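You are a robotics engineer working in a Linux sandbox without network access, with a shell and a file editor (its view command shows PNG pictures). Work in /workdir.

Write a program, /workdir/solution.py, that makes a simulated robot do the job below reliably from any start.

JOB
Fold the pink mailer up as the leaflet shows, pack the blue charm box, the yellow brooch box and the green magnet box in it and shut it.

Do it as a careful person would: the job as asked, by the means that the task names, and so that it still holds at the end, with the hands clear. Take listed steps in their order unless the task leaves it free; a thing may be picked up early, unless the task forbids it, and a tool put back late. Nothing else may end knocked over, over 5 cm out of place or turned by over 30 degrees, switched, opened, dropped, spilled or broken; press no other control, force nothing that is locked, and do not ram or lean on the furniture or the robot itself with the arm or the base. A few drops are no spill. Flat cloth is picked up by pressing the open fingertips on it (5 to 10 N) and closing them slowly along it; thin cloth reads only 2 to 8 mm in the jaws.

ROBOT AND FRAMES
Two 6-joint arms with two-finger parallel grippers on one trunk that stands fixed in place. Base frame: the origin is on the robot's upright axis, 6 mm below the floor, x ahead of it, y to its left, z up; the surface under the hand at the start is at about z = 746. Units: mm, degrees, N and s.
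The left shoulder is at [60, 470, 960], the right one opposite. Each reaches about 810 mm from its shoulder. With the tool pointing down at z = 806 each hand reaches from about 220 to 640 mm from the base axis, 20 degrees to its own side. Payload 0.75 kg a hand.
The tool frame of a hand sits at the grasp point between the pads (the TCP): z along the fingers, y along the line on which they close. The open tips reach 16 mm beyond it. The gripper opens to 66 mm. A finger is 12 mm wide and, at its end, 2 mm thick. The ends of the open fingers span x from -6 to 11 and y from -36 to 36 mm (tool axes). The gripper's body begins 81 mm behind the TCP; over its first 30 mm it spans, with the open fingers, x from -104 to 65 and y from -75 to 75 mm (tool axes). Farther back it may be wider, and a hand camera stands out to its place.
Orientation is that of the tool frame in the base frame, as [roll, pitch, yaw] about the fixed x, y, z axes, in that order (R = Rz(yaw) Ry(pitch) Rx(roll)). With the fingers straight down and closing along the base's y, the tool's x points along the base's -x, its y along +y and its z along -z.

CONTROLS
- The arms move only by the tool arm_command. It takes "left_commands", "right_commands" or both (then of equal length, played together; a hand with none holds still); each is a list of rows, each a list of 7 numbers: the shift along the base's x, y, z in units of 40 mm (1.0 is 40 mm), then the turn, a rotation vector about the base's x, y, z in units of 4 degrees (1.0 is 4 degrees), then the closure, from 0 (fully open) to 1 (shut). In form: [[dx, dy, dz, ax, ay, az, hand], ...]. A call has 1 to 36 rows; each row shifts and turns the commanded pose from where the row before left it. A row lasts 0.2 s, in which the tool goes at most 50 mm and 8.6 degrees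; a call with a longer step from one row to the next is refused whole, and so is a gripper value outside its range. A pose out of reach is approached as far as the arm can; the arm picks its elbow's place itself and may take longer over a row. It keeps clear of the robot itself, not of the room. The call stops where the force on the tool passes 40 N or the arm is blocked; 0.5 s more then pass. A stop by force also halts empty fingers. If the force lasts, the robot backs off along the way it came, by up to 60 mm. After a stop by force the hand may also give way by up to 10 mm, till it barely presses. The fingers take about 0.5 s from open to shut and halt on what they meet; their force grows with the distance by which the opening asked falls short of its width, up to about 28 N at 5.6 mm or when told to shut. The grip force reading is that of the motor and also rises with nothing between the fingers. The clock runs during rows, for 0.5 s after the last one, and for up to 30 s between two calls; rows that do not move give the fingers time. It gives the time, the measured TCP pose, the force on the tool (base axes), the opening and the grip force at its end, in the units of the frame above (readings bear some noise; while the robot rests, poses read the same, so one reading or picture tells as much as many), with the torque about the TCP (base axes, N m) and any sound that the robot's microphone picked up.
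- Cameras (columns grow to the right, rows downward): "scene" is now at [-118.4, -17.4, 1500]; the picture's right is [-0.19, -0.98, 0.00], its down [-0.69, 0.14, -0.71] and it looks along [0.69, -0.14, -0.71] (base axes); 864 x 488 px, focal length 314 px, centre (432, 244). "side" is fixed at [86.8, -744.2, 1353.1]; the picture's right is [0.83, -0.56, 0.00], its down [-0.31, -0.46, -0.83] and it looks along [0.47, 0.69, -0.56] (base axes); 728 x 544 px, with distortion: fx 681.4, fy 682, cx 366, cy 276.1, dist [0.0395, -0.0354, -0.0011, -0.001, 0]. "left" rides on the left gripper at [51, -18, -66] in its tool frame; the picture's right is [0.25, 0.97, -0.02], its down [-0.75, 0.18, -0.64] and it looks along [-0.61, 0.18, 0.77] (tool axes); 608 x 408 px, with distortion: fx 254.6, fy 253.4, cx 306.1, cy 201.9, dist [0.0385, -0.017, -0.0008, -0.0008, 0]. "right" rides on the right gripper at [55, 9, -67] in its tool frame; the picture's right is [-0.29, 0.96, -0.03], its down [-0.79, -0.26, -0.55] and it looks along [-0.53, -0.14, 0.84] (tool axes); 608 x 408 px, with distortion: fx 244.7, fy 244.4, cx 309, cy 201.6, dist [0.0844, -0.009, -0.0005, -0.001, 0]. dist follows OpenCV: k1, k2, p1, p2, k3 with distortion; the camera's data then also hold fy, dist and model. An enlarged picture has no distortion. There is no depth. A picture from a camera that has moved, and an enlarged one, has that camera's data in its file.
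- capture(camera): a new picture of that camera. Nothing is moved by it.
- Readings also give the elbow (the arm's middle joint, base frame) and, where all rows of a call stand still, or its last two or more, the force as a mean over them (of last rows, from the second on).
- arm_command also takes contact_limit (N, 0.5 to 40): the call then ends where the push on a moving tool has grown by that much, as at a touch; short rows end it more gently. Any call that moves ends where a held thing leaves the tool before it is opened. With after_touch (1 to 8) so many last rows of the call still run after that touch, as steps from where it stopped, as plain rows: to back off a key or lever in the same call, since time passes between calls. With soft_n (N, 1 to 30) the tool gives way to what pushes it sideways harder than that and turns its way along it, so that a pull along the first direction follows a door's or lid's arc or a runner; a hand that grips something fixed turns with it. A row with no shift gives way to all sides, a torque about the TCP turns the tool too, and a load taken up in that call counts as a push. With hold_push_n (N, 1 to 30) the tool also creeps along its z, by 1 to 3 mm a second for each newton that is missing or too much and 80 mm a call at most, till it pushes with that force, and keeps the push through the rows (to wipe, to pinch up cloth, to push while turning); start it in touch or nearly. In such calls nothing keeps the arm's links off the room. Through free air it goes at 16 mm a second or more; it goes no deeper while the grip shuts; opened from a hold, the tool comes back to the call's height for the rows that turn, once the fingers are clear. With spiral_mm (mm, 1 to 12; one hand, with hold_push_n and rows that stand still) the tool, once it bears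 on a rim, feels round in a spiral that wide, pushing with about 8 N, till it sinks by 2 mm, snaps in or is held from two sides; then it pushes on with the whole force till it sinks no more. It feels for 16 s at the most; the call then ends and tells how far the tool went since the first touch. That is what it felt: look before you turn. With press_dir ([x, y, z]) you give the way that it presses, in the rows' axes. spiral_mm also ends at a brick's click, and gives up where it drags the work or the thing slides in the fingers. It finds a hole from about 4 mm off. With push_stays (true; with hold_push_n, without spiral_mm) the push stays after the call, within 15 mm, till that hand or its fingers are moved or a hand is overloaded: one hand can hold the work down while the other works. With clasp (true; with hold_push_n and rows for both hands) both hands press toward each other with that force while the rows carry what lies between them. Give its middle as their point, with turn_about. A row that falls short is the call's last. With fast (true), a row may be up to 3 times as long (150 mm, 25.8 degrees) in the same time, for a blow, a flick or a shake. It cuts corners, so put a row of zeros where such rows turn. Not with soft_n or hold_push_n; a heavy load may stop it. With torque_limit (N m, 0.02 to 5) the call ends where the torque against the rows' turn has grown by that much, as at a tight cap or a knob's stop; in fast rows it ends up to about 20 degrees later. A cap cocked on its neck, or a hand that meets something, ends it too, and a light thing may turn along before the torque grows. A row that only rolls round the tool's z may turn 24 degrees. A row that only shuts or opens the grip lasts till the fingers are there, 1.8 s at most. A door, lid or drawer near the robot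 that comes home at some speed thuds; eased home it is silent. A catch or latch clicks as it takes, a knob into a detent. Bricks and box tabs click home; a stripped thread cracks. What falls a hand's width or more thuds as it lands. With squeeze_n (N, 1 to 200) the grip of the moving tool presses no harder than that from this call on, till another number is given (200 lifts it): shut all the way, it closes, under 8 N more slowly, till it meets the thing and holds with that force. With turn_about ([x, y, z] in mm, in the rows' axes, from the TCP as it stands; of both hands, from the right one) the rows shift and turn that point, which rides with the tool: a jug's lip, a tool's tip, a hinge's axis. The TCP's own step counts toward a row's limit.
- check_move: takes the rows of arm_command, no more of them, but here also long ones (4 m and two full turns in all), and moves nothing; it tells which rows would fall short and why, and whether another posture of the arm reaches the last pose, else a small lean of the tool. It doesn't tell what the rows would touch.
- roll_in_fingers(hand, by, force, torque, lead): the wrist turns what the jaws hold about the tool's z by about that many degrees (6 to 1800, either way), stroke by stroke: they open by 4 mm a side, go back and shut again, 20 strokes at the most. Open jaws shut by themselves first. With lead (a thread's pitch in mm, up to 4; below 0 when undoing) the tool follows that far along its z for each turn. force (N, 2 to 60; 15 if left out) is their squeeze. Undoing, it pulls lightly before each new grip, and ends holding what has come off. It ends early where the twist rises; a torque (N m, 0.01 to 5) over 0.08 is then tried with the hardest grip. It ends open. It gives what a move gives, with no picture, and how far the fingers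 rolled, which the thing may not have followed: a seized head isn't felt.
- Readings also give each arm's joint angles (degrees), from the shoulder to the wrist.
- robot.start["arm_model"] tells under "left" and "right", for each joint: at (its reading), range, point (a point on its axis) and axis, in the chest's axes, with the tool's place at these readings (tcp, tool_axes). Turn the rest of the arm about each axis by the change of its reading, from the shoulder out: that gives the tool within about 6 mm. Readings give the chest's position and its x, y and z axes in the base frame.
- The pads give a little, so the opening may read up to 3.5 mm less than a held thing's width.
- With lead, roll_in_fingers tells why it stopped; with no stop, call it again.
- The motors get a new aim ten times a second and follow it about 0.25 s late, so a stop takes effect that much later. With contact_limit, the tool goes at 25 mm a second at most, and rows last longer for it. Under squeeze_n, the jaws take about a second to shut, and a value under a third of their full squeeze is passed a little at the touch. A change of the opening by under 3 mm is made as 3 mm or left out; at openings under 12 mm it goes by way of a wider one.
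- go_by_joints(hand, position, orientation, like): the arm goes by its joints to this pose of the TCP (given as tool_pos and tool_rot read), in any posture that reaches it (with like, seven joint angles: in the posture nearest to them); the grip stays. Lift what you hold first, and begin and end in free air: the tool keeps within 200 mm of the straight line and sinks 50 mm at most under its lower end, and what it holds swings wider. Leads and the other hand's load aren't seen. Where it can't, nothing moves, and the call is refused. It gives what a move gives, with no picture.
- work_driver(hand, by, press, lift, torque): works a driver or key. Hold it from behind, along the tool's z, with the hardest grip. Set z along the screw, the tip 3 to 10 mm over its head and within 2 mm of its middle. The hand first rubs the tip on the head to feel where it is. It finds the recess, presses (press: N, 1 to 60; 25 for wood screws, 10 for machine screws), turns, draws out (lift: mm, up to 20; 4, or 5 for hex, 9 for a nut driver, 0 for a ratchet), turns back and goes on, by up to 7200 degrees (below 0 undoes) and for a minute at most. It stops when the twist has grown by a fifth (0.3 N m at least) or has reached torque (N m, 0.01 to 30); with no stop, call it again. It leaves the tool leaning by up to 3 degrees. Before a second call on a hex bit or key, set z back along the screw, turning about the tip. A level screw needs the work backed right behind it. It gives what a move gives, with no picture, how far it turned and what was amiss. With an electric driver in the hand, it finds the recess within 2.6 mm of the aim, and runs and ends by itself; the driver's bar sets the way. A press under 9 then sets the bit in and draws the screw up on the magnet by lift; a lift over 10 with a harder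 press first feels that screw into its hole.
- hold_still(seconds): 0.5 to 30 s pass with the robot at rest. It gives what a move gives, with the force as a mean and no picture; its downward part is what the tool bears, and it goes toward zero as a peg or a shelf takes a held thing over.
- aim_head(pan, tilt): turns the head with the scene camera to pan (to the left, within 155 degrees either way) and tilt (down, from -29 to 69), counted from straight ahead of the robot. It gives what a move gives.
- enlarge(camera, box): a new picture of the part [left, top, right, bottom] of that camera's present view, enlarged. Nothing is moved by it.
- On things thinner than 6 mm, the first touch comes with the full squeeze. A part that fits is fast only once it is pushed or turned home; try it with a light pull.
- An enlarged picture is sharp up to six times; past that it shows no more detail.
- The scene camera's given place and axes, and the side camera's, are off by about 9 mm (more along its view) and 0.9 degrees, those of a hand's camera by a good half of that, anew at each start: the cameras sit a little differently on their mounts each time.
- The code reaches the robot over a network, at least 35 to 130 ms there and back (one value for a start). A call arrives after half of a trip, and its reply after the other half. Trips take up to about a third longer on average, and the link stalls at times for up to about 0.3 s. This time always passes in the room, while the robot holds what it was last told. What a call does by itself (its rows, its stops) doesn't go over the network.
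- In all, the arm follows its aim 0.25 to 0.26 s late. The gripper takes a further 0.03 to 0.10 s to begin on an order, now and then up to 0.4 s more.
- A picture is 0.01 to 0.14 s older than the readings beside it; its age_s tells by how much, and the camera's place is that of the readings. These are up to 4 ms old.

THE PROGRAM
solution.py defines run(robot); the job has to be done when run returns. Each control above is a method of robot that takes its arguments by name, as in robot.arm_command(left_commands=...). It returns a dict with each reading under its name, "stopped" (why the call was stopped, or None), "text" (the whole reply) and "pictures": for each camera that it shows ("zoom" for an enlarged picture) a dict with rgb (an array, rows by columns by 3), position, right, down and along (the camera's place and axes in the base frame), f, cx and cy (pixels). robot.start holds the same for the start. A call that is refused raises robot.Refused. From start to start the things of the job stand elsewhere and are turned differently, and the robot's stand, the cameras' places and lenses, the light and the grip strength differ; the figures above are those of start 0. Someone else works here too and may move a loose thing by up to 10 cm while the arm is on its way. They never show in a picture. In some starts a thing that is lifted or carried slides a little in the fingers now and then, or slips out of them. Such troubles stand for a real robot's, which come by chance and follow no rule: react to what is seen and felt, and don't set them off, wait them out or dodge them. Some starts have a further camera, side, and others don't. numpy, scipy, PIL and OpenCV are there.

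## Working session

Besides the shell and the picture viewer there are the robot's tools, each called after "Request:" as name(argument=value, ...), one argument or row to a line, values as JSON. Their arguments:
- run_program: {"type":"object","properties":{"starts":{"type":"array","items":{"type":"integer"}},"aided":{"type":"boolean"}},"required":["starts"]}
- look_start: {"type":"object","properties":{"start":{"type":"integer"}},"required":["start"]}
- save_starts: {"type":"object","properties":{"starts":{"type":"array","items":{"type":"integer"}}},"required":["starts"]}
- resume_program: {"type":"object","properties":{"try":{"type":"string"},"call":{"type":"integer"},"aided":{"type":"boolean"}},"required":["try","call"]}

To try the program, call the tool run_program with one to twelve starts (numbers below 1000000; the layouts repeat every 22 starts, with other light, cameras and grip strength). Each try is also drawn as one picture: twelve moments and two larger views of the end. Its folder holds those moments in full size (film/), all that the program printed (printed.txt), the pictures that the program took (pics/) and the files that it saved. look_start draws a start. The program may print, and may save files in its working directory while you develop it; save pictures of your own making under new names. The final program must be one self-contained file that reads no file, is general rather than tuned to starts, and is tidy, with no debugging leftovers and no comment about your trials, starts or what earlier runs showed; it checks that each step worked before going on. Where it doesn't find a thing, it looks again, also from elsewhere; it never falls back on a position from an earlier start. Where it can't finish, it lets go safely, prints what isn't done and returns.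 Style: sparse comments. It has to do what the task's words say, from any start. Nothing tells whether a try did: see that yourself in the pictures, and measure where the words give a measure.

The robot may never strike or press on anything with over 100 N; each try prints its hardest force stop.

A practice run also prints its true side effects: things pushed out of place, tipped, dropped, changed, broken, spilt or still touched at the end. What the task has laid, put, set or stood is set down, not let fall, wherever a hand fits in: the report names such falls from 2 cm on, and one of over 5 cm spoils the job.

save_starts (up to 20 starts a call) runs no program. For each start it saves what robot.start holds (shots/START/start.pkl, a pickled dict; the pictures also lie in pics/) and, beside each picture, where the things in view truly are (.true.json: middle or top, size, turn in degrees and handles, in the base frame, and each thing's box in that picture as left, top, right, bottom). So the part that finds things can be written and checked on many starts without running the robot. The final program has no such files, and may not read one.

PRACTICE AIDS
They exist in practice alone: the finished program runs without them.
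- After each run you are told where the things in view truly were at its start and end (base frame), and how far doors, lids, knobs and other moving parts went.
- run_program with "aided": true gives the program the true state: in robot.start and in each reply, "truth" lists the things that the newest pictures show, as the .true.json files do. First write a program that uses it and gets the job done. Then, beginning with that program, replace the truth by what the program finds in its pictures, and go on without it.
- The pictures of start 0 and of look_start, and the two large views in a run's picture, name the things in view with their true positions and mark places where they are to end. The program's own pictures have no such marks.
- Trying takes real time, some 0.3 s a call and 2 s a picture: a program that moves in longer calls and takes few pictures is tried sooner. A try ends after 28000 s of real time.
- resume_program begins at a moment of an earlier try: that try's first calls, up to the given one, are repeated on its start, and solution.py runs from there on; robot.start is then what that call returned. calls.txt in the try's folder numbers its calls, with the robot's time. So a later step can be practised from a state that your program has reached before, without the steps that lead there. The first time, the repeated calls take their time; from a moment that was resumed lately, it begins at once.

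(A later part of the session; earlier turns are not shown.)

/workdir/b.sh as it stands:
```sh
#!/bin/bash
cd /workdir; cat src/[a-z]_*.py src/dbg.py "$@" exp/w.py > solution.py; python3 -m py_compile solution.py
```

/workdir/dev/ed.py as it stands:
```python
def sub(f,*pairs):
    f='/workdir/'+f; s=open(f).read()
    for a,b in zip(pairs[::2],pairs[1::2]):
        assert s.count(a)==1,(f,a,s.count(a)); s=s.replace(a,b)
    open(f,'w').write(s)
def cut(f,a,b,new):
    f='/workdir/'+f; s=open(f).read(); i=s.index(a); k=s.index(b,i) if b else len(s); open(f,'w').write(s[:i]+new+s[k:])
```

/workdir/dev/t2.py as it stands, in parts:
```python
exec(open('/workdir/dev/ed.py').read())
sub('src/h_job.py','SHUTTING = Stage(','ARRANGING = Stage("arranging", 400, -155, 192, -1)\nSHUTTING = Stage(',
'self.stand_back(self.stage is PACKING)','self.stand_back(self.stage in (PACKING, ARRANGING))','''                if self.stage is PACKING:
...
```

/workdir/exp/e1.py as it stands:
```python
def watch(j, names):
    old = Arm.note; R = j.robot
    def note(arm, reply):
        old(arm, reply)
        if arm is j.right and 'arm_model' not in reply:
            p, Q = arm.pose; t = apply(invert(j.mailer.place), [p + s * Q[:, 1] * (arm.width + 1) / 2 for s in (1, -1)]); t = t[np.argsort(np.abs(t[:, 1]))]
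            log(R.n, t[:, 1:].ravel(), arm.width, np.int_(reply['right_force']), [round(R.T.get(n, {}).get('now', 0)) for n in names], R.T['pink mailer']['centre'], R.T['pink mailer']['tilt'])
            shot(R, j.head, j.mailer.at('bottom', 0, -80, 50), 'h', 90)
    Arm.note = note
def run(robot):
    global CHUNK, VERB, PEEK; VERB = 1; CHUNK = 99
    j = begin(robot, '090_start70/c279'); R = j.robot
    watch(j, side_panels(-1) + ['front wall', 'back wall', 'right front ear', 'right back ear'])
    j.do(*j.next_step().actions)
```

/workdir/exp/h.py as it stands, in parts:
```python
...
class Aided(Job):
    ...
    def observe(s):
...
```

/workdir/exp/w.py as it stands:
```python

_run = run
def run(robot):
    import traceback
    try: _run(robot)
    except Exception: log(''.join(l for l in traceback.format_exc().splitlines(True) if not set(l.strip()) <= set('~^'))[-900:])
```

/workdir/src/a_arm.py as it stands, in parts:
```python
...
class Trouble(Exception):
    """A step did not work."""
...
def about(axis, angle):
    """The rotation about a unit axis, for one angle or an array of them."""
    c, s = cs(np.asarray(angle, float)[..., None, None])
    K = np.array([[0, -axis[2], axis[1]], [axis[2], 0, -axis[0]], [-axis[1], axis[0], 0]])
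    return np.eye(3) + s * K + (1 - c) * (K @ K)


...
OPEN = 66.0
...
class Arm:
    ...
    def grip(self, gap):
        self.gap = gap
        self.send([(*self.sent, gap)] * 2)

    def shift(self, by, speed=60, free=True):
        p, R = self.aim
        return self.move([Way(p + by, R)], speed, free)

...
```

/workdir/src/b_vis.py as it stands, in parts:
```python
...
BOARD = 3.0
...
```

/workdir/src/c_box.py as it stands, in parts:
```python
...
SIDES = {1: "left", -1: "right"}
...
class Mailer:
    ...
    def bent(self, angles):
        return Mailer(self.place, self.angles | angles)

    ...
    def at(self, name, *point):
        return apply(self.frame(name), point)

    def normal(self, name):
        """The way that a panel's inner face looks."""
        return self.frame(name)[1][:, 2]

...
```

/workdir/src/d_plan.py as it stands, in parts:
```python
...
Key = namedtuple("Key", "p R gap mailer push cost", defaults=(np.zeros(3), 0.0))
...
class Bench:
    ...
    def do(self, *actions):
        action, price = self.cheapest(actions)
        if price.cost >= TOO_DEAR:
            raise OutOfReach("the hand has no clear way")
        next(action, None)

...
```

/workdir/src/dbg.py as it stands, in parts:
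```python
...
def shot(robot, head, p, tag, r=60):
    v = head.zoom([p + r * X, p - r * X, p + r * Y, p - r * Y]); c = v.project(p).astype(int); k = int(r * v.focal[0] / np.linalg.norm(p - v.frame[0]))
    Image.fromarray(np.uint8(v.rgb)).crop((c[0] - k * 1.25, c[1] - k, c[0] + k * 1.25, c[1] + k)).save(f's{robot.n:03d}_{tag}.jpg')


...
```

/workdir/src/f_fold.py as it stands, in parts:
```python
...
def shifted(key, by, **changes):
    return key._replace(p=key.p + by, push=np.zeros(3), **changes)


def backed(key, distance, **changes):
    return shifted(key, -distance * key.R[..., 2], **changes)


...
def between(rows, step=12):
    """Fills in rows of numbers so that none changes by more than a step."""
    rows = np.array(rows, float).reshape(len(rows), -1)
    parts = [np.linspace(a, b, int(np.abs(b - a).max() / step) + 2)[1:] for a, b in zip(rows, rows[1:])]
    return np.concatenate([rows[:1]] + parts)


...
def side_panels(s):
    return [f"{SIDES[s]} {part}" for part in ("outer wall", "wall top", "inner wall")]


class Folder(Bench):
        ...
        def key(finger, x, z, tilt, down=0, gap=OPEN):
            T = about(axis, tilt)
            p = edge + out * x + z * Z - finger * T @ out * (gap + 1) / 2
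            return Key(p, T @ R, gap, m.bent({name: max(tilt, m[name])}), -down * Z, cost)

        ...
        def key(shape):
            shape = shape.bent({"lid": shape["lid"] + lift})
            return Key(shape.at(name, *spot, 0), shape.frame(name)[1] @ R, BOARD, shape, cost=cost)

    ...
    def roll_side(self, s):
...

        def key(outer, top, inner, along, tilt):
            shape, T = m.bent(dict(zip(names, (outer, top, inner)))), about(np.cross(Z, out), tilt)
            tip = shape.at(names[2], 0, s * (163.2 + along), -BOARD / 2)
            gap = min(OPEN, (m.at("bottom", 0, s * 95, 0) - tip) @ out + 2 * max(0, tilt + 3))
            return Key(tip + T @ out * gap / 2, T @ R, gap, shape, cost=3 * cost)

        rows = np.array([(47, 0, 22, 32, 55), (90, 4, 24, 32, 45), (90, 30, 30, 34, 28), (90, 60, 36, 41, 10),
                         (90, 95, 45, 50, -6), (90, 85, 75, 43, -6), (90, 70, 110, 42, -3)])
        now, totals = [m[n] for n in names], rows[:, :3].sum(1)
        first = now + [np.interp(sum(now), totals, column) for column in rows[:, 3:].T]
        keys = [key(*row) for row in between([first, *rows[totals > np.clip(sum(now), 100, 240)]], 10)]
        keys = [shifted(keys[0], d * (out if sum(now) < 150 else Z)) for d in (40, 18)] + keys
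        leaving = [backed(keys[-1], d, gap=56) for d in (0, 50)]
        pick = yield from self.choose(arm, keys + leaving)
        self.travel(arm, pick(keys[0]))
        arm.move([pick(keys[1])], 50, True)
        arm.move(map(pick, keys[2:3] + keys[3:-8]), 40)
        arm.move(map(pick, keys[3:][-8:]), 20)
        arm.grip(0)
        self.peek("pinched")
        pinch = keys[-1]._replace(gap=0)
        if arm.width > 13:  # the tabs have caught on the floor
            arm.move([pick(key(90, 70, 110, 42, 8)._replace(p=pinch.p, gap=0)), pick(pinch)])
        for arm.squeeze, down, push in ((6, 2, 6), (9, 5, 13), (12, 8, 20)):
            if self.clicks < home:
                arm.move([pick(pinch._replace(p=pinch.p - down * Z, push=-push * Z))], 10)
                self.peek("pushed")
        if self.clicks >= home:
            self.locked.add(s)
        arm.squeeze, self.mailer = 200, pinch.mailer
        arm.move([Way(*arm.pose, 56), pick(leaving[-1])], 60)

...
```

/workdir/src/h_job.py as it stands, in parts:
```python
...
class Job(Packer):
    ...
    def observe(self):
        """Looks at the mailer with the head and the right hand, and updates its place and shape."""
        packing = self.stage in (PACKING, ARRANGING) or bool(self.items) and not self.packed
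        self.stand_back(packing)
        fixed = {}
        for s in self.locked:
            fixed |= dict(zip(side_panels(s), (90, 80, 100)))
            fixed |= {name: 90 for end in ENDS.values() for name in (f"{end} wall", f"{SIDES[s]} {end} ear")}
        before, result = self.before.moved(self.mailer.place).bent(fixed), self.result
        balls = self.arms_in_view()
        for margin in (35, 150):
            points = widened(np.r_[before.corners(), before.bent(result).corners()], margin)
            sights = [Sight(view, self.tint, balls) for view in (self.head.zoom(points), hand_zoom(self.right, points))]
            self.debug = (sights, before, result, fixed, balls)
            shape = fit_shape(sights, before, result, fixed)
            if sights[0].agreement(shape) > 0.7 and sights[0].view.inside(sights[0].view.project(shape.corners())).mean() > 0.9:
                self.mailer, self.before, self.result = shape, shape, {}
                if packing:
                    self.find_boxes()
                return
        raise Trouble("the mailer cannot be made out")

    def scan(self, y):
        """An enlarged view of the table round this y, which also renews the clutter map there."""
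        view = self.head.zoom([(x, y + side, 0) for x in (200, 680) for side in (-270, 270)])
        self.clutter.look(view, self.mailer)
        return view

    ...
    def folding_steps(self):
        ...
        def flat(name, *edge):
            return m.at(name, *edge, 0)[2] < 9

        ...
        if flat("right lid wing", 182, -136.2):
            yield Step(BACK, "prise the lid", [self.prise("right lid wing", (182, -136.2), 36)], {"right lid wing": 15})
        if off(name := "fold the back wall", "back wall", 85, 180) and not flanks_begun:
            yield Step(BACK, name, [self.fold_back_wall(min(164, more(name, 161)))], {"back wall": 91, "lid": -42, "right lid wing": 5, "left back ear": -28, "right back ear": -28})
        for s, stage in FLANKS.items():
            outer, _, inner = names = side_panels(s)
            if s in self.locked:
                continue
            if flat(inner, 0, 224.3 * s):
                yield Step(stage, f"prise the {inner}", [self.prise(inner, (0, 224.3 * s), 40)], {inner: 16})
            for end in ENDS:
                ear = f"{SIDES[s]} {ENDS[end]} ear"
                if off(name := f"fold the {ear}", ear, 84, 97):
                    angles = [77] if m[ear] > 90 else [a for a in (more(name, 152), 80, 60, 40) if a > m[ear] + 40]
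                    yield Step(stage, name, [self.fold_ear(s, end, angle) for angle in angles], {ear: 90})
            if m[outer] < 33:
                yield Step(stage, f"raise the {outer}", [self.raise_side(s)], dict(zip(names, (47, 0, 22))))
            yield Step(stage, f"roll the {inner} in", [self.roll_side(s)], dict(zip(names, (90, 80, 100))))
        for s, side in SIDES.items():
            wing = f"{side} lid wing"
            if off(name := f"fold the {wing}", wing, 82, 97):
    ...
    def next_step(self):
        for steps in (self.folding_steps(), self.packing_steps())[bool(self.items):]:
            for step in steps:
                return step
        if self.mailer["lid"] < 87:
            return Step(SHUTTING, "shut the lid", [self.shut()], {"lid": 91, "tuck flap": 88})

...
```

Request:
resume_program(
  try="090_start70",
  call=279,
  aided=true,
)

```text
start 70: the program ran to its end; ended at 724 s after 0 calls; force stops 2, the hardest at 40 N; side effects: mailer left inner is still touched; picture: runs/091_start70/film.png
truly, at the start (base frame, mm): pink mailer middle [352.0, -175.0, 738.0], turned -107.0 degrees; blue charm box middle [356.0, 130.0, 749.0], turned -27.0 degrees; pink mailer inside top [356.0, -176.0, 739.0], turned -107.0 degrees; yellow brooch box middle [433.0, 106.0, 749.0], turned 86.0 degrees; green magnet box middle [269.0, 134.0, 749.0], turned 88.0 degrees; pink mailer right back ear middle [400.0, -310.0, 738.0], turned to 0.0 degrees (shut 90.0, open 0.0); pink mailer back wall middle [436.0, -201.0, 738.0], turned to -0.0 degrees (shut 90.0, open 0.0); pink mailer right lid wing middle [487.0, -328.0, 738.0], turned to 0.0 degrees (shut 90.0, open 0.0); pink mailer right outer wall middle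 [314.0, -294.0, 738.0], turned to -0.0 degrees (shut 90.0, open 0.0); pink mailer lid middle [518.0, -227.0, 738.0], turned to -0.0 degrees (shut 90.0, open 0.0); pink mailer right wall top middle [304.0, -327.0, 738.0], turned to 0.0 degrees (shut 90.0, open 0.0); pink mailer right inner wall middle [294.0, -360.0, 738.0], turned to 0.0 degrees (shut 90.0, open 0.0); white order tray middle [344.0, 126.0, 742.0], turned -96.0 degrees; pink mailer right front ear middle [235.0, -258.0, 738.0], turned to -0.0 degrees (shut 90.0, open 0.0); pink mailer left back ear middle [469.0, -91.0, 738.0], turned to 0.0 degrees (shut 90.0, open 0.0); pink mailer tuck flap middle [597.0, -252.0, 738.0], turned to -0.0 degrees (shut 90.0, open 0.0)
truly, at the end (base frame, mm): pink mailer middle [334.0, -213.0, 738.0], turned -103.0 degrees; blue charm box middle [356.0, 130.0, 749.0], turned -27.0 degrees; pink mailer inside top [338.0, -214.0, 739.0], turned -103.0 degrees; yellow brooch box middle [433.0, 106.0, 749.0], turned 86.0 degrees; green magnet box middle [269.0, 134.0, 749.0], turned 88.0 degrees; pink mailer left inner wall middle [379.0, -25.0, 738.0], turned to 0.4 degrees (shut 90.0, open 0.0); pink mailer left wall top middle [371.0, -58.0, 738.0], turned to -0.4 degrees (shut 90.0, open 0.0); pink mailer left outer wall middle [363.0, -92.0, 738.0], turned to 0.0 degrees (shut 90.0, open 0.0); pink mailer left front ear middle [299.0, -88.0, 768.0], turned to -12.7 degrees (shut 90.0, open 0.0); pink mailer left back ear middle [430.0, -123.0, 767.0], turned to -36.8 degrees (shut 90.0, open 0.0); pink mailer left lid wing middle [460.0, -135.0, 833.0], turned to 1.3 degrees (shut 90.0, open 0.0); white order tray middle [344.0, 126.0, 742.0], turned -96.0 degrees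; pink mailer front wall middle [278.0, -200.0, 769.0], turned to 88.7 degrees (shut 90.0, open 0.0); pink mailer back wall middle [390.0, -227.0, 769.0], turned to 87.1 degrees (shut 90.0, open 0.0); pink mailer right lid wing middle [411.0, -340.0, 833.0], turned to 2.3 degrees (shut 90.0, open 0.0); pink mailer right inner wall middle [299.0, -360.0, 818.0], turned to 21.1 degrees (shut 90.0, open 0.0)
truly, parts that move: pink mailer right back ear turns from 90 (shut) to 0 (open) degrees: 0 at the start, -63.4 to 155.5 on the way, 92.4 at the end; pink mailer back wall turns from 90 (shut) to 0 (open) degrees: -0 at the start, -0.6 to 91.4 on the way, 87.1 at the end; pink mailer right lid wing turns from 90 (shut) to 0 (open) degrees: 0 at the start, -7.3 to 40.7 on the way, 2.3 at the end; pink mailer right outer wall turns from 90 (shut) to 0 (open) degrees: -0 at the start, -0.2 to 87.6 on the way, 47.5 at the end; pink mailer lid turns from 90 (shut) to 0 (open) degrees: -0 at the start, -83.9 to 11.8 on the way, -51.8 at the end; pink mailer right wall top turns from 90 (shut) to 0 (open) degrees: 0 at the start, -0.3 to 7.2 on the way, 1.3 at the end; pink mailer right inner wall turns from 90 (shut) to 0 (open) degrees: 0 at the start, -0.3 to 40.3 on the way, 21.1 at the end; pink mailer right front ear turns from 90 (shut) to 0 (open) degrees: -0 at the start, -27.8 to 150.7 on the way, 89.5 at the end
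```

```bash
cd /workdir; d=$(ls -d runs/* | tail -1); echo $d; cut -c1-170 $d/log.txt; ls $d/*.jpg | wc -l; cat dev/util.py | head -12
```

```text
runs/091_start70
  place right side 136.29 [ 343.1 -199.8    0. ] -13.15
0
import json,glob,numpy as np,cv2,pickle,os
from PIL import Image
from scipy.spatial.transform import Rotation as Rot
np.set_printoptions(precision=2,suppress=True,linewidth=170)
def load(p):
    p=p.replace('.png','')
    d=json.load(open(p+'.json'))
    for k in ('position','right','down','along','dist'):
        if k in d: d[k]=np.array(d[k],float)
    d['rgb']=np.array(Image.open(p+'.png').convert('RGB'))
    return d
def last(k=1):ls: cannot access 'runs/091_start70/*.jpg': No such file or directory
```

```bash
cd /workdir && sed -i 's/j.advance(j.next_step())/j.do(*j.next_step().actions)/' exp/e1.py && ./b.sh exp/h.py exp/e1.py
```

```text
(no output)
```

Request:
resume_program(
  try="090_start70",
  call=279,
  aided=true,
)

```text
start 70: the program ran to its end; ended at 753 s after 20 calls; force stops 0; side effects: mailer left inner is still touched; picture: runs/092_start70/film.png
truly, at the start (base frame, mm): pink mailer middle [352.0, -175.0, 738.0], turned -107.0 degrees; blue charm box middle [356.0, 130.0, 749.0], turned -27.0 degrees; pink mailer inside top [356.0, -176.0, 739.0], turned -107.0 degrees; yellow brooch box middle [433.0, 106.0, 749.0], turned 86.0 degrees; green magnet box middle [269.0, 134.0, 749.0], turned 88.0 degrees; pink mailer right back ear middle [400.0, -310.0, 738.0], turned to 0.0 degrees (shut 90.0, open 0.0); pink mailer back wall middle [436.0, -201.0, 738.0], turned to -0.0 degrees (shut 90.0, open 0.0); pink mailer right lid wing middle [487.0, -328.0, 738.0], turned to 0.0 degrees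 (shut 90.0, open 0.0); pink mailer right outer wall middle [314.0, -294.0, 738.0], turned to -0.0 degrees (shut 90.0, open 0.0); pink mailer lid middle [518.0, -227.0, 738.0], turned to -0.0 degrees (shut 90.0, open 0.0); pink mailer right wall top middle [304.0, -327.0, 738.0], turned to 0.0 degrees (shut 90.0, open 0.0); pink mailer right inner wall middle [294.0, -360.0, 738.0], turned to 0.0 degrees (shut 90.0, open 0.0); white order tray middle [344.0, 126.0, 742.0], turned -96.0 degrees; pink mailer right front ear middle [235.0, -258.0, 738.0], turned to -0.0 degrees (shut 90.0, open 0.0); pink mailer left back ear middle [469.0, -91.0, 738.0], turned to 0.0 degrees (shut 90.0, open 0.0); pink mailer tuck flap middle [597.0, -252.0, 738.0], turned to -0.0 degrees (shut 90.0, open 0.0)
truly, at the end (base frame, mm): pink mailer middle [334.0, -213.0, 738.0], turned -103.0 degrees; blue charm box middle [356.0, 130.0, 749.0], turned -27.0 degrees; pink mailer inside top [338.0, -214.0, 739.0], turned -103.0 degrees; yellow brooch box middle [433.0, 106.0, 749.0], turned 86.0 degrees; green magnet box middle [269.0, 134.0, 749.0], turned 88.0 degrees; pink mailer left inner wall middle [379.0, -25.0, 738.0], turned to 0.4 degrees (shut 90.0, open 0.0); pink mailer right inner wall middle [309.0, -315.0, 807.0], turned to 70.2 degrees (shut 90.0, open 0.0); pink mailer left wall top middle [371.0, -58.0, 738.0], turned to -0.4 degrees (shut 90.0, open 0.0); pink mailer right wall top middle [303.0, -342.0, 791.0], turned to 33.4 degrees (shut 90.0, open 0.0); pink mailer right back ear middle [345.0, -309.0, 770.0], turned to 88.5 degrees (shut 90.0, open 0.0); pink mailer left outer wall middle [363.0, -92.0, 738.0], turned to 0.0 degrees (shut 90.0, open 0.0);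 pink mailer right front ear middle [281.0, -294.0, 768.0], turned to 88.9 degrees (shut 90.0, open 0.0); pink mailer right outer wall middle [307.0, -323.0, 763.0], turned to 51.8 degrees (shut 90.0, open 0.0); pink mailer left front ear middle [299.0, -87.0, 768.0], turned to -12.7 degrees (shut 90.0, open 0.0); pink mailer right lid wing middle [413.0, -340.0, 832.0], turned to 2.3 degrees (shut 90.0, open 0.0); pink mailer left back ear middle [431.0, -123.0, 767.0], turned to -36.8 degrees (shut 90.0, open 0.0)
truly, parts that move: pink mailer right back ear turns from 90 (shut) to 0 (open) degrees: 0 at the start, 0 to 92.4 on the way, 88.5 at the end; pink mailer back wall turns from 90 (shut) to 0 (open) degrees: -0 at the start, -0 to 87.2 on the way, 87.2 at the end; pink mailer right lid wing turns from 90 (shut) to 0 (open) degrees: 0 at the start, 0 to 2.3 on the way, 2.3 at the end; pink mailer right outer wall turns from 90 (shut) to 0 (open) degrees: -0 at the start, -0 to 90.5 on the way, 51.8 at the end; pink mailer lid turns from 90 (shut) to 0 (open) degrees: -0 at the start, -0 to -0 on the way, -0 at the end; pink mailer right wall top turns from 90 (shut) to 0 (open) degrees: 0 at the start, 0 to 61 on the way, 33.4 at the end; pink mailer right inner wall turns from 90 (shut) to 0 (open) degrees: 0 at the start, 0 to 124.7 on the way, 70.2 at the end; pink mailer right front ear turns from 90 (shut) to 0 (open) degrees: -0 at the start, -0 to 90.6 on the way, 88.9 at the end
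```

```bash
cd /workdir; d=$(ls -d runs/* | tail -1); echo $d; cut -c1-170 $d/log.txt; ls $d/*.jpg | wc -l; grep -A8 'def sheet' dev/util.py
```

```text
runs/092_start70
   plan r 55@-103 51@-103 34@-103 10@-103 6@77 6@77 5@77 3@77
1 [-191.4   85.3 -226.3   35.5] 59.8 [ 4 -2  3] [48, 1, 21, 89, 87, 90, 92] [334.0, -213.0, 738.0] 0
3 [-169.3   86.  -204.2   36.2] 59.8 [ 5 -4 -7] [48, 1, 21, 89, 87, 90, 92] [334.0, -213.0, 738.0] 0
5 [ -62.2   88.6 -120.8   56.9] 65.6 [-2 -3 -3] [90, 15, 46, 89, 87, 90, 92] [334.0, -213.0, 738.0] 0
7 [-53.   26.5 -96.   31.1] 42.2 [-6 -6  4] [90, 27, 115, 89, 87, 91, 92] [334.0, -213.0, 738.0] 0
9 [-81.9  26.5 -95.   27.1] 12.1 [ 3  3 -4] [90, 49, 125, 89, 87, 90, 90] [334.0, -213.0, 738.0] 0
11 [-85.5  26.5 -94.6  26.9] 8.2 [ 4  3 -2] [90, 57, 122, 89, 87, 90, 90] [334.0, -213.0, 738.0] 0
13 [-85.4  22.5 -95.5  23. ] 9.1 [3 2 9] [90, 60, 119, 89, 87, 90, 90] [334.0, -213.0, 738.0] 0
15 [-85.4  17.4 -95.3  17.9] 8.9 [ 3  3 10] [90, 61, 119, 89, 87, 90, 90] [334.0, -213.0, 738.0] 0
17 [-85.6  12.3 -95.5  12.8] 8.9 [ 4  5 13] [90, 61, 119, 89, 87, 90, 90] [334.0, -213.0, 738.0] 0
19 [ -58.    73.9 -114.    76.8] 55.0 [-1 -1 -7] [52, 33, 70, 89, 87, 89, 88] [334.0, -213.0, 738.0] 0
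10
def sheet(ims,out,cols=4,w=480,labels=None):
    ims=[np.array(Image.open(i).convert('RGB')) if isinstance(i,str) else i for i in ims]
    h=max(int(i.shape[0]*w/i.shape[1]) for i in ims)
    rows=(len(ims)+cols-1)//cols
    W=np.zeros((rows*h,cols*w,3),np.uint8)
    for k,i in enumerate(ims):
        j=cv2.resize(i,(w,int(i.shape[0]*w/i.shape[1])),interpolation=cv2.INTER_AREA)
        if labels: cv2.putText(j,str(labels[k]),(4,16),0,0.5,(255,255,0),1,cv2.LINE_AA)
        W[(k//cols)*h:(k//cols)*h+j.shape[0],(k%cols)*w:(k%cols+1)*w]=j
```

```bash
cd /workdir && python3 - <<'P'
import sys; sys.path.insert(0,'dev')
from ed import *
sub('src/f_fold.py','for arm.squeeze, down, push in ((6, 2, 6), (9, 5, 13), (12, 8, 20)):','for arm.squeeze, down, push in ((6, 2, 6), (9, 5, 13), (12, 8, 20), (17, 8, 26), (22, 8, 32)):')
sub('exp/e1.py',"            shot(R, j.head, j.mailer.at('bottom', 0, -80, 50), 'h', 90)\n","")
P
./b.sh exp/h.py exp/e1.py
```

```text
(no output)
```

Request:
resume_program(
  try="090_start70",
  call=279,
  aided=true,
)

```text
start 70: the program ran to its end; ended at 755 s after 11 calls; force stops 0; side effects: mailer left inner is still touched; picture: runs/093_start70/film.png
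truly, at the start (base frame, mm): pink mailer middle [352.0, -175.0, 738.0], turned -107.0 degrees; blue charm box middle [356.0, 130.0, 749.0], turned -27.0 degrees; pink mailer inside top [356.0, -176.0, 739.0], turned -107.0 degrees; yellow brooch box middle [433.0, 106.0, 749.0], turned 86.0 degrees; green magnet box middle [269.0, 134.0, 749.0], turned 88.0 degrees; pink mailer right back ear middle [400.0, -310.0, 738.0], turned to 0.0 degrees (shut 90.0, open 0.0); pink mailer back wall middle [436.0, -201.0, 738.0], turned to -0.0 degrees (shut 90.0, open 0.0); pink mailer right lid wing middle [487.0, -328.0, 738.0], turned to 0.0 degrees (shut 90.0, open 0.0); pink mailer right outer wall middle [314.0, -294.0, 738.0], turned to -0.0 degrees (shut 90.0, open 0.0); pink mailer lid middle [518.0, -227.0, 738.0], turned to -0.0 degrees (shut 90.0, open 0.0); pink mailer right wall top middle [304.0, -327.0, 738.0], turned to 0.0 degrees (shut 90.0, open 0.0); pink mailer right inner wall middle [294.0, -360.0, 738.0], turned to 0.0 degrees (shut 90.0, open 0.0); white order tray middle [344.0, 126.0, 742.0], turned -96.0 degrees; pink mailer right front ear middle [235.0, -258.0, 738.0], turned to -0.0 degrees (shut 90.0, open 0.0); pink mailer left back ear middle [469.0, -91.0, 738.0], turned to 0.0 degrees (shut 90.0, open 0.0); pink mailer tuck flap middle [597.0, -252.0, 738.0], turned to -0.0 degrees (shut 90.0, open 0.0)
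truly, at the end (base frame, mm): pink mailer middle [334.0, -213.0, 738.0], turned -103.0 degrees; blue charm box middle [356.0, 130.0, 749.0], turned -27.0 degrees; pink mailer inside top [338.0, -214.0, 739.0], turned -103.0 degrees; yellow brooch box middle [433.0, 106.0, 749.0], turned 86.0 degrees; green magnet box middle [269.0, 134.0, 749.0], turned 88.0 degrees; pink mailer left inner wall middle [379.0, -24.0, 738.0], turned to 0.3 degrees (shut 90.0, open 0.0); pink mailer right wall top middle [313.0, -301.0, 801.0], turned to 79.4 degrees (shut 90.0, open 0.0); pink mailer left wall top middle [371.0, -58.0, 738.0], turned to -0.3 degrees (shut 90.0, open 0.0); pink mailer right inner wall middle [314.0, -297.0, 771.0], turned to 99.9 degrees (shut 90.0, open 0.0); pink mailer right outer wall middle [312.0, -304.0, 769.0], turned to 89.6 degrees (shut 90.0, open 0.0); pink mailer right back ear middle [345.0, -308.0, 769.0], turned to 89.5 degrees (shut 90.0, open 0.0); pink mailer right front ear middle [282.0, -293.0, 768.0], turned to 89.5 degrees (shut 90.0, open 0.0); pink mailer left outer wall middle [363.0, -92.0, 738.0], turned to -0.0 degrees (shut 90.0, open 0.0); pink mailer left front ear middle [299.0, -87.0, 768.0], turned to -12.7 degrees (shut 90.0, open 0.0); pink mailer right lid wing middle [410.0, -339.0, 834.0], turned to 2.3 degrees (shut 90.0, open 0.0); pink mailer left back ear middle [430.0, -123.0, 767.0], turned to -36.8 degrees (shut 90.0, open 0.0)
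truly, parts that move: pink mailer right back ear turns from 90 (shut) to 0 (open) degrees: 0 at the start, 0 to 92.4 on the way, 89.5 at the end; pink mailer back wall turns from 90 (shut) to 0 (open) degrees: -0 at the start, -0 to 87.1 on the way, 87 at the end; pink mailer right lid wing turns from 90 (shut) to 0 (open) degrees: 0 at the start, 0 to 2.3 on the way, 2.3 at the end; pink mailer right outer wall turns from 90 (shut) to 0 (open) degrees: -0 at the start, -0 to 90.4 on the way, 89.6 at the end; pink mailer lid turns from 90 (shut) to 0 (open) degrees: -0 at the start, -0 to -0 on the way, -0 at the end; pink mailer right wall top turns from 90 (shut) to 0 (open) degrees: 0 at the start, 0 to 82 on the way, 79.4 at the end; pink mailer right inner wall turns from 90 (shut) to 0 (open) degrees: 0 at the start, 0 to 111.1 on the way, 99.9 at the end; pink mailer right front ear turns from 90 (shut) to 0 (open) degrees: -0 at the start, -0 to 90.1 on the way, 89.5 at the end
```

```bash
cd /workdir && d=$(ls -d runs/* | tail -1); echo $d; cut -c1-100 $d/log.txt
```

```text
runs/093_start70
   plan r 55@-103 51@-103 34@-103 10@-103 6@77 6@77 5@77 3@77
1 [-191.1   85.4 -226.1   35.7] 59.8 [ 3 -1  3] [48, 1, 21, 89, 87, 90, 92] [334.0, -213.0, 738.0] 0
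2 [-169.2   85.6 -204.1   35.8] 59.8 [ 5 -3 -6] [48, 1, 21, 89, 87, 90, 92] [334.0, -213.0, 738.0] 0
3 [ -62.4   88.1 -121.    56.6] 65.5 [-2 -4 -3] [90, 17, 44, 89, 87, 90, 92] [334.0, -213.0, 738.0] 
4 [-53.2  26.9 -96.1  31.3] 42.1 [-7 -6  4] [90, 82, 59, 89, 87, 90, 92] [334.0, -213.0, 738.0] 0
   ! 5 ['stopped in row 8 (right hand): the held thing left the tool; the commanded pose is now the 
5 [-85.2  28.1 -94.7  28.5] 8.5 [-1 -2  6] [90, 69, 111, 89, 87, 90, 90] [334.0, -213.0, 738.0] 0
   stop [-2.7, 5.0, 3.4] [-1.3, -2.1, 6.2]
7 [-85.2  28.1 -94.7  28.5] 8.5 [0 0 0] [90, 69, 111, 89, 87, 90, 90] [334.0, -213.0, 738.0] 0
8 [-85.2  20.9 -95.7  21.4] 9.5 [1 3 7] [90, 78, 103, 88, 87, 90, 90] [334.0, -213.0, 738.0] 0
9 [-85.4  15.  -95.8  15.5] 9.4 [ 4  6 10] [90, 79, 102, 88, 87, 90, 90] [334.0, -213.0, 738.0] 0
   ! 10 ['heard: click, click']
10 [-85.4  10.9 -95.5  11.4] 9.1 [ 2  5 13] [90, 80, 100, 88, 87, 90, 90] [334.0, -213.0, 738.0] 0
11 [ -60.1   70.7 -116.8   73.9] 55.8 [-1 -1 -6] [90, 79, 100, 88, 87, 90, 90] [334.0, -213.0, 738.0
```

```bash
cd /workdir && python3 - <<'P'
import sys; sys.path.insert(0,'dev')
from ed import *
cut('src/f_fold.py','        def key(outer, top, inner, along, tilt):','        leaving = [backed(keys[-1], d, gap=56)','''        def key(outer, top, inner, along, tilt, slack):
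            shape, T = m.bent(dict(zip(names, (outer, top, inner)))), about(np.cross(Z, out), tilt)
            tip, inward = shape.at(names[2], 0, s * (163.2 + along), -BOARD / 2), shape.normal(names[0])
            wall = shape.at(names[0], 0, s * 120, -1.7)
            gap = min(OPEN, (wall - tip) @ inward / (T @ out @ inward) + slack)
            return Key(tip + T @ out * gap / 2, T @ R, gap, shape, cost=3 * cost)

        outer, top, inner = (m[name] for name in names)
        if fresh := top + inner < 70:
            rows = [(outer, top, inner, 26, 55, 50), (90, 4, 24, 22, 45, 56), (90, 30, 30, 24, 28, 45),
                    (90, 60, 36, 32, 10, 26)]
        else:  # a roll that has sprung open is first cradled upright
            rows = [(outer, 60, 40, 42, 105 - outer, 8), (90, 60, 40, 42, 15, 0)]
        rows += [(90, 95, 45, 47, -6, 0), (90, 85, 75, 43, -6, 0), (90, 70, 110, 42, -3, 0)]
        keys = [key(*row) for row in between(rows, 10)]
        keys = [shifted(keys[0], d * out) if fresh else backed(keys[0], d) for d in (40, 18)] + keys
''')
sub('src/f_fold.py','(12, 8, 20), (17, 8, 26), (22, 8, 32)):','(12, 8, 20), (17, 8, 26)):')
sub('src/h_job.py','''                self.mailer, self.before, self.result = shape, shape, {}
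''','''                self.mailer, self.before, self.result = shape, shape, {}
                self.locked |= {s for s in SIDES if self.stays_rolled(s)}
''','''    def scan(self, y):
''','''    def stays_rolled(self, s):
        """Whether a side that was rolled in before stands shut, even though its tabs were not heard."""
        outer, top, inner = side_panels(s)
        m = self.mailer
        return self.tries[f"roll the {inner} in"] and m[outer] > 85 and m[top] + m[inner] > 165

    def scan(self, y):
''')
P
./b.sh exp/h.py exp/e1.py
```

```text
(no output)
```

Request:
resume_program(
  try="090_start70",
  call=279,
  aided=true,
)

```text
start 70: the program ran to its end; ended at 751 s after 9 calls; force stops 0; side effects: mailer left inner is still touched; picture: runs/094_start70/film.png
truly, at the start (base frame, mm): pink mailer middle [352.0, -175.0, 738.0], turned -107.0 degrees; blue charm box middle [356.0, 130.0, 749.0], turned -27.0 degrees; pink mailer inside top [356.0, -176.0, 739.0], turned -107.0 degrees; yellow brooch box middle [433.0, 106.0, 749.0], turned 86.0 degrees; green magnet box middle [269.0, 134.0, 749.0], turned 88.0 degrees; pink mailer right back ear middle [400.0, -310.0, 738.0], turned to 0.0 degrees (shut 90.0, open 0.0); pink mailer back wall middle [436.0, -201.0, 738.0], turned to -0.0 degrees (shut 90.0, open 0.0); pink mailer right lid wing middle [487.0, -328.0, 738.0], turned to 0.0 degrees (shut 90.0, open 0.0); pink mailer right outer wall middle [314.0, -294.0, 738.0], turned to -0.0 degrees (shut 90.0, open 0.0); pink mailer lid middle [518.0, -227.0, 738.0], turned to -0.0 degrees (shut 90.0, open 0.0); pink mailer right wall top middle [304.0, -327.0, 738.0], turned to 0.0 degrees (shut 90.0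, open 0.0); pink mailer right inner wall middle [294.0, -360.0, 738.0], turned to 0.0 degrees (shut 90.0, open 0.0); white order tray middle [344.0, 126.0, 742.0], turned -96.0 degrees; pink mailer right front ear middle [235.0, -258.0, 738.0], turned to -0.0 degrees (shut 90.0, open 0.0); pink mailer left back ear middle [469.0, -91.0, 738.0], turned to 0.0 degrees (shut 90.0, open 0.0); pink mailer tuck flap middle [597.0, -252.0, 738.0], turned to -0.0 degrees (shut 90.0, open 0.0)
truly, at the end (base frame, mm): pink mailer middle [334.0, -213.0, 738.0], turned -103.0 degrees; blue charm box middle [356.0, 130.0, 749.0], turned -27.0 degrees; pink mailer inside top [338.0, -214.0, 739.0], turned -103.0 degrees; yellow brooch box middle [433.0, 106.0, 749.0], turned 86.0 degrees; green magnet box middle [269.0, 134.0, 749.0], turned 88.0 degrees; pink mailer left inner wall middle [379.0, -24.0, 738.0], turned to 0.4 degrees (shut 90.0, open 0.0); pink mailer right wall top middle [313.0, -301.0, 801.0], turned to 79.9 degrees (shut 90.0, open 0.0); pink mailer left wall top middle [371.0, -58.0, 738.0], turned to -0.3 degrees (shut 90.0, open 0.0); pink mailer right inner wall middle [314.0, -297.0, 771.0], turned to 99.4 degrees (shut 90.0, open 0.0); pink mailer right outer wall middle [312.0, -304.0, 769.0], turned to 89.6 degrees (shut 90.0, open 0.0); pink mailer right back ear middle [345.0, -308.0, 769.0], turned to 89.5 degrees (shut 90.0, open 0.0); pink mailer left outer wall middle [363.0, -92.0, 738.0], turned to -0.0 degrees (shut 90.0, open 0.0); pink mailer right front ear middle [282.0, -293.0, 768.0], turned to 89.5 degrees (shut 90.0, open 0.0); pink mailer left front ear middle [299.0, -87.0, 768.0], turned to -12.7 degrees (shut 90.0, open 0.0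); pink mailer right lid wing middle [410.0, -340.0, 834.0], turned to 2.3 degrees (shut 90.0, open 0.0); pink mailer left back ear middle [430.0, -123.0, 767.0], turned to -36.8 degrees (shut 90.0, open 0.0)
truly, parts that move: pink mailer right back ear turns from 90 (shut) to 0 (open) degrees: 0 at the start, 0 to 92.4 on the way, 89.5 at the end; pink mailer back wall turns from 90 (shut) to 0 (open) degrees: -0 at the start, -0 to 87.6 on the way, 87.6 at the end; pink mailer right lid wing turns from 90 (shut) to 0 (open) degrees: 0 at the start, 0 to 2.3 on the way, 2.3 at the end; pink mailer right outer wall turns from 90 (shut) to 0 (open) degrees: -0 at the start, -0 to 90.5 on the way, 89.6 at the end; pink mailer lid turns from 90 (shut) to 0 (open) degrees: -0 at the start, -0 to -0 on the way, -0 at the end; pink mailer right wall top turns from 90 (shut) to 0 (open) degrees: 0 at the start, 0 to 98.1 on the way, 79.9 at the end; pink mailer right inner wall turns from 90 (shut) to 0 (open) degrees: 0 at the start, 0 to 101.4 on the way, 99.4 at the end; pink mailer right front ear turns from 90 (shut) to 0 (open) degrees: -0 at the start, -0 to 90.2 on the way, 89.5 at the end
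```

```bash
cd /workdir && d=$(ls -d runs/* | tail -1); echo $d; cut -c1-80 $d/log.txt
```

```text
runs/094_start70
   plan r 55@-103 51@-103 34@-103 10@-103 6@77 6@77 5@77 3@77
1 [-188.1   81.8 -224.6   29.5] 62.8 [ 4 -2  2] [48, 1, 21, 89, 87, 90, 92] [334
2 [-166.9   80.8 -203.5   28.6] 62.8 [ 4 -3 -5] [48, 1, 21, 89, 87, 90, 92] [334
3 [ -70.3   83.2 -129.4   52.9] 65.4 [-2 -4 -3] [90, 20, 41, 89, 87, 90, 92] [33
4 [-53.7  28.6 -96.2  33.3] 41.8 [-6 -6  4] [90, 98, 40, 89, 87, 90, 92] [334.0,
   ! 5 ['stopped in row 8 (right hand): the held thing left the tool; the comman
5 [-82.8  27.8 -97.2  28.6] 13.4 [-2 -1  0] [90, 78, 101, 89, 87, 90, 90] [334.0
   stop [-3.6, 4.3, 4.1] [-2.0, -1.1, -0.2]
7 [-85.5  28.  -95.1  28.4] 8.6 [ 0 -1  0] [90, 79, 101, 89, 87, 90, 90] [334.0,
   ! 8 ['heard: click, click']
8 [-85.3  20.9 -95.9  21.4] 9.6 [1 3 8] [90, 80, 100, 89, 88, 90, 90] [334.0, -2
9 [ -59.5   71.8 -116.5   74.8] 56.0 [ 0 -1 -7] [90, 80, 99, 89, 88, 90, 90] [33
```

```bash
cd /workdir && python3 - <<'P'
import sys; sys.path.insert(0,'dev')
from ed import *
sub('exp/e1.py',"    watch(j, side_panels(-1)","""    def abort(gap): raise Trouble('x')
    j.right.grip = abort; s = j.next_step(); j.result = s.result
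    try: j.do(*s.actions)
    except Trouble: del j.right.grip
    j.right.grip(20); R.hold_still(seconds=8); j.right.grip(56); j.right.shift(50 * Z); j.observe()
    watch(j, side_panels(-1)""")
P
./b.sh exp/h.py exp/e1.py
```

```text
(no output)
```

Request:
resume_program(
  try="090_start70",
  call=279,
  aided=true,
)

```text
start 70: the program ran to its end; ended at 792 s after 25 calls; force stops 1, the hardest at 40 N; side effects: mailer right side is still touched; mailer left inner is still touched; picture: runs/095_start70/film.png
truly, at the start (base frame, mm): pink mailer middle [352.0, -175.0, 738.0], turned -107.0 degrees; blue charm box middle [356.0, 130.0, 749.0], turned -27.0 degrees; pink mailer inside top [356.0, -176.0, 739.0], turned -107.0 degrees; yellow brooch box middle [433.0, 106.0, 749.0], turned 86.0 degrees; green magnet box middle [269.0, 134.0, 749.0], turned 88.0 degrees; pink mailer right back ear middle [400.0, -310.0, 738.0], turned to 0.0 degrees (shut 90.0, open 0.0); pink mailer back wall middle [436.0, -201.0, 738.0], turned to -0.0 degrees (shut 90.0, open 0.0); pink mailer right lid wing middle [487.0, -328.0, 738.0], turned to 0.0 degrees (shut 90.0, open 0.0); pink mailer right outer wall middle [314.0, -294.0, 738.0], turned to -0.0 degrees (shut 90.0, open 0.0); pink mailer lid middle [518.0, -227.0, 738.0], turned to -0.0 degrees (shut 90.0, open 0.0); pink mailer right wall top middle [304.0, -327.0, 738.0], turned to 0.0 degrees (shut 90.0, open 0.0); pink mailer right inner wall middle [294.0, -360.0, 738.0], turned to 0.0 degrees (shut 90.0, open 0.0); white order tray middle [344.0, 126.0, 742.0], turned -96.0 degrees; pink mailer right front ear middle [235.0, -258.0, 738.0], turned to -0.0 degrees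 (shut 90.0, open 0.0); pink mailer left back ear middle [469.0, -91.0, 738.0], turned to 0.0 degrees (shut 90.0, open 0.0); pink mailer tuck flap middle [597.0, -252.0, 738.0], turned to -0.0 degrees (shut 90.0, open 0.0)
truly, at the end (base frame, mm): pink mailer middle [335.0, -213.0, 738.0], turned -103.0 degrees; blue charm box middle [356.0, 130.0, 749.0], turned -27.0 degrees; pink mailer inside top [339.0, -214.0, 739.0], turned -103.0 degrees; yellow brooch box middle [433.0, 106.0, 749.0], turned 86.0 degrees; green magnet box middle [269.0, 134.0, 749.0], turned 88.0 degrees; pink mailer left inner wall middle [380.0, -24.0, 738.0], turned to 0.3 degrees (shut 90.0, open 0.0); pink mailer right inner wall middle [315.0, -296.0, 771.0], turned to 99.8 degrees (shut 90.0, open 0.0); pink mailer right outer wall middle [314.0, -303.0, 770.0], turned to 90.3 degrees (shut 90.0, open 0.0); pink mailer left wall top middle [372.0, -57.0, 738.0], turned to -0.2 degrees (shut 90.0, open 0.0); pink mailer right front ear middle [283.0, -293.0, 769.0], turned to 89.9 degrees (shut 90.0, open 0.0); pink mailer right back ear middle [346.0, -307.0, 769.0], turned to 90.8 degrees (shut 90.0, open 0.0); pink mailer right wall top middle [315.0, -300.0, 801.0], turned to 79.4 degrees (shut 90.0, open 0.0); pink mailer left outer wall middle [364.0, -91.0, 738.0], turned to 0.0 degrees (shut 90.0, open 0.0); pink mailer front wall middle [279.0, -200.0, 769.0], turned to 88.5 degrees (shut 90.0, open 0.0); pink mailer back wall middle [391.0, -226.0, 769.0], turned to 87.9 degrees (shut 90.0, open 0.0); pink mailer left front ear middle [300.0, -87.0, 768.0], turned to -12.7 degrees (shut 90.0, open 0.0)
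truly, parts that move: pink mailer right back ear turns from 90 (shut) to 0 (open) degrees: 0 at the start, 0 to 92.4 on the way, 90.8 at the end; pink mailer back wall turns from 90 (shut) to 0 (open) degrees: -0 at the start, -0 to 87.9 on the way, 87.9 at the end; pink mailer right lid wing turns from 90 (shut) to 0 (open) degrees: 0 at the start, 0 to 2.3 on the way, 2.3 at the end; pink mailer right outer wall turns from 90 (shut) to 0 (open) degrees: -0 at the start, -0 to 90.5 on the way, 90.3 at the end; pink mailer lid turns from 90 (shut) to 0 (open) degrees: -0 at the start, -51.8 to -0 on the way, -51.8 at the end; pink mailer right wall top turns from 90 (shut) to 0 (open) degrees: 0 at the start, 0 to 98.1 on the way, 79.4 at the end; pink mailer right inner wall turns from 90 (shut) to 0 (open) degrees: 0 at the start, 0 to 101.4 on the way, 99.8 at the end; pink mailer right front ear turns from 90 (shut) to 0 (open) degrees: -0 at the start, -0 to 90.7 on the way, 89.9 at the end
```

```bash
cd /workdir && d=$(ls -d runs/* | tail -1); echo $d; cut -c1-120 $d/log.txt
```

```text
runs/095_start70
   plan r 55@-103 51@-103 34@-103 10@-103 6@77 6@77 5@77 3@77
   ! 5 ['stopped in row 8 (right hand): the held thing left the tool; the commanded pose is now the measured one']
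   stop [-3.6, 4.3, 4.1] [-2.0, -1.1, -0.2]
M0 [ -9.4 -13.2   0. ]
  c292 764s/72 (343,-200) y-13 B=87 lid=-50 tuck=-3 Lfe=-14 Lbe=-35 Lt=2 Li=-3 Lw=2 Rbe=93 Rt=80 Ri=108
   plan r 7@-103 7@-103 40@77 40@77 27@77:65 13@77:95[5/7 fing(328,-298,67)] 0@-180
   travel short [0 9 9] 29 30
14 [-31.2  54.7 -97.7  46.6] 66.0 [2 0 3] [90, 79, 100, 89, 87, 90, 90] [334.0, -213.0, 738.0] 0
15 [-32.1  28.7 -98.5  20.3] 66.0 [2 1 4] [90, 79, 100, 89, 87, 90, 90] [334.0, -213.0, 738.0] 0
16 [-33.   16.5 -99.6   8.4] 66.0 [-1  0  4] [90, 79, 100, 89, 87, 90, 90] [334.0, -213.0, 738.0] 0
17 [ -35.5    7.2 -102.     0.1] 65.9 [1 0 4] [90, 79, 100, 89, 87, 90, 90] [334.0, -213.0, 738.0] 0
18 [ -35.5    7.1 -102.    -0. ] 65.9 [-2 -5 17] [90, 79, 100, 89, 87, 90, 90] [334.0, -213.0, 738.0] 0
19 [ -34.9    2.7 -100.4    5.6] 64.6 [-11 -10  21] [90, 79, 100, 89, 87, 90, 90] [334.0, -213.0, 738.0] 0
20 [ -35.     2.5 -101.6    0.8] 65.6 [ 0  3 24] [90, 79, 100, 89, 87, 90, 90] [334.0, -213.0, 738.0] 0
21 [-36.6   2.6 -95.    0.7] 57.4 [ 4  7 16] [90, 79, 100, 89, 87, 90, 90] [334.0, -213.0, 738.0] 0
      gripped -0.05 7.25 [0.3 0.7] -59.87 [-58.1   2.6] 8.2 [4.2, 7.5, 16.5]
22 [-36.6   2.7 -94.8   2.4] 57.2 [-14 -16  21] [90, 79, 100, 89, 87, 90, 90] [334.0, -213.0, 738.0] 0
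23 [-36.7   2.9 -95.4   8. ] 58.0 [-17 -18  25] [90, 79, 100, 89, 87, 90, 90] [334.0, -213.0, 738.0] 0
   ! 24 ['heard: click, click', 'stopped in row 6 (right hand): the force on the tool passed its limit at 40 N (the read
24 [-36.2   3.3 -98.1  14. ] 61.8 [1 1 0] [90, 79, 100, 88, 88, 91, 91] [335.0, -213.0, 738.0] 0
   stop [-3.7, 4.9, 4.8] [1.7, 1.0, -0.3]
 recent call last):
  File "solution.py", line 2205, in run
    try: _run(robot)
  File "solution.py", line 2200, in run
    j.do(*j.next_step().actions)
  File "solution.py", line 922, in do
    next(action, None)
  File "solution.py", line 1339, in prise
    go(5, key(-1, x, card, level + tilt, 0, arm.width)._replace(gap=OPEN - (10 if tilt < 20 else 13.5), push=push))
  File "solution.py", line 1298, in go
    arm.move(map(pick, keys), speed, free)
  File "solution.py", line 240, in move
    self.play(steps, speed, free)
  File "solution.py", line 262, in play
    self.send(commands + commands[-1:])
  File "solution.py", line 292, in send
    raise Trouble(f"the {self.name} arm was {why}")
<run_path>.Trouble: the right arm was stopped in row 6 (right hand): the force on the tool passed its limit at 40 N (the
```

```bash
cd /workdir && python3 - <<'P'
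import sys; sys.path.insert(0,'dev')
from ed import *
sub('exp/e1.py',"j.right.grip(20)","j.right.grip(30)")
sub('src/h_job.py','            if flat(inner, 0, 224.3 * s):','            if m[outer] < 33 and flat(inner, 0, 224.3 * s):',
'ear, 84, 97):','ear, 84, 97) and m[outer] < 70:')
P
./b.sh exp/h.py exp/e1.py
```

```text
(no output)
```

Request:
resume_program(
  try="090_start70",
  call=279,
  aided=true,
)

```text
start 70: the program ran to its end; ended at 790 s after 21 calls; force stops 0; side effects: mailer left inner is still touched; picture: runs/096_start70/film.png
truly, at the start (base frame, mm): pink mailer middle [352.0, -175.0, 738.0], turned -107.0 degrees; blue charm box middle [356.0, 130.0, 749.0], turned -27.0 degrees; pink mailer inside top [356.0, -176.0, 739.0], turned -107.0 degrees; yellow brooch box middle [433.0, 106.0, 749.0], turned 86.0 degrees; green magnet box middle [269.0, 134.0, 749.0], turned 88.0 degrees; pink mailer right back ear middle [400.0, -310.0, 738.0], turned to 0.0 degrees (shut 90.0, open 0.0); pink mailer back wall middle [436.0, -201.0, 738.0], turned to -0.0 degrees (shut 90.0, open 0.0); pink mailer right lid wing middle [487.0, -328.0, 738.0], turned to 0.0 degrees (shut 90.0, open 0.0); pink mailer right outer wall middle [314.0, -294.0, 738.0], turned to -0.0 degrees (shut 90.0, open 0.0); pink mailer lid middle [518.0, -227.0, 738.0], turned to -0.0 degrees (shut 90.0, open 0.0); pink mailer right wall top middle [304.0, -327.0, 738.0], turned to 0.0 degrees (shut 90.0, open 0.0); pink mailer right inner wall middle [294.0, -360.0, 738.0], turned to 0.0 degrees (shut 90.0, open 0.0); white order tray middle [344.0, 126.0, 742.0], turned -96.0 degrees; pink mailer right front ear middle [235.0, -258.0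, 738.0], turned to -0.0 degrees (shut 90.0, open 0.0); pink mailer left back ear middle [469.0, -91.0, 738.0], turned to 0.0 degrees (shut 90.0, open 0.0); pink mailer tuck flap middle [597.0, -252.0, 738.0], turned to -0.0 degrees (shut 90.0, open 0.0)
truly, at the end (base frame, mm): pink mailer middle [334.0, -213.0, 738.0], turned -103.0 degrees; blue charm box middle [356.0, 130.0, 749.0], turned -27.0 degrees; pink mailer inside top [338.0, -214.0, 739.0], turned -103.0 degrees; yellow brooch box middle [433.0, 106.0, 749.0], turned 86.0 degrees; green magnet box middle [269.0, 134.0, 749.0], turned 88.0 degrees; pink mailer left inner wall middle [379.0, -24.0, 738.0], turned to 0.3 degrees (shut 90.0, open 0.0); pink mailer right wall top middle [313.0, -301.0, 801.0], turned to 79.7 degrees (shut 90.0, open 0.0); pink mailer left wall top middle [371.0, -57.0, 738.0], turned to -0.3 degrees (shut 90.0, open 0.0); pink mailer right inner wall middle [314.0, -297.0, 771.0], turned to 99.6 degrees (shut 90.0, open 0.0); pink mailer right outer wall middle [312.0, -304.0, 769.0], turned to 89.6 degrees (shut 90.0, open 0.0); pink mailer right back ear middle [345.0, -308.0, 769.0], turned to 89.5 degrees (shut 90.0, open 0.0); pink mailer left outer wall middle [363.0, -91.0, 738.0], turned to 0.0 degrees (shut 90.0, open 0.0); pink mailer right front ear middle [282.0, -293.0, 769.0], turned to 89.5 degrees (shut 90.0, open 0.0); pink mailer left front ear middle [299.0, -87.0, 768.0], turned to -12.7 degrees (shut 90.0, open 0.0); pink mailer right lid wing middle [410.0, -339.0, 834.0], turned to 2.3 degrees (shut 90.0, open 0.0); pink mailer left back ear middle [430.0, -123.0, 767.0], turned to -36.8 degrees (shut 90.0, open 0.0)
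truly, parts that move: pink mailer right back ear turns from 90 (shut) to 0 (open) degrees: 0 at the start, 0 to 92.4 on the way, 89.5 at the end; pink mailer back wall turns from 90 (shut) to 0 (open) degrees: -0 at the start, -0 to 87.1 on the way, 86.7 at the end; pink mailer right lid wing turns from 90 (shut) to 0 (open) degrees: 0 at the start, 0 to 2.3 on the way, 2.3 at the end; pink mailer right outer wall turns from 90 (shut) to 0 (open) degrees: -0 at the start, -0 to 90.5 on the way, 89.6 at the end; pink mailer lid turns from 90 (shut) to 0 (open) degrees: -0 at the start, -51.8 to -0 on the way, -51.8 at the end; pink mailer right wall top turns from 90 (shut) to 0 (open) degrees: 0 at the start, 0 to 98.2 on the way, 79.7 at the end; pink mailer right inner wall turns from 90 (shut) to 0 (open) degrees: 0 at the start, 0 to 110.8 on the way, 99.6 at the end; pink mailer right front ear turns from 90 (shut) to 0 (open) degrees: -0 at the start, -0 to 90.2 on the way, 89.5 at the end
```

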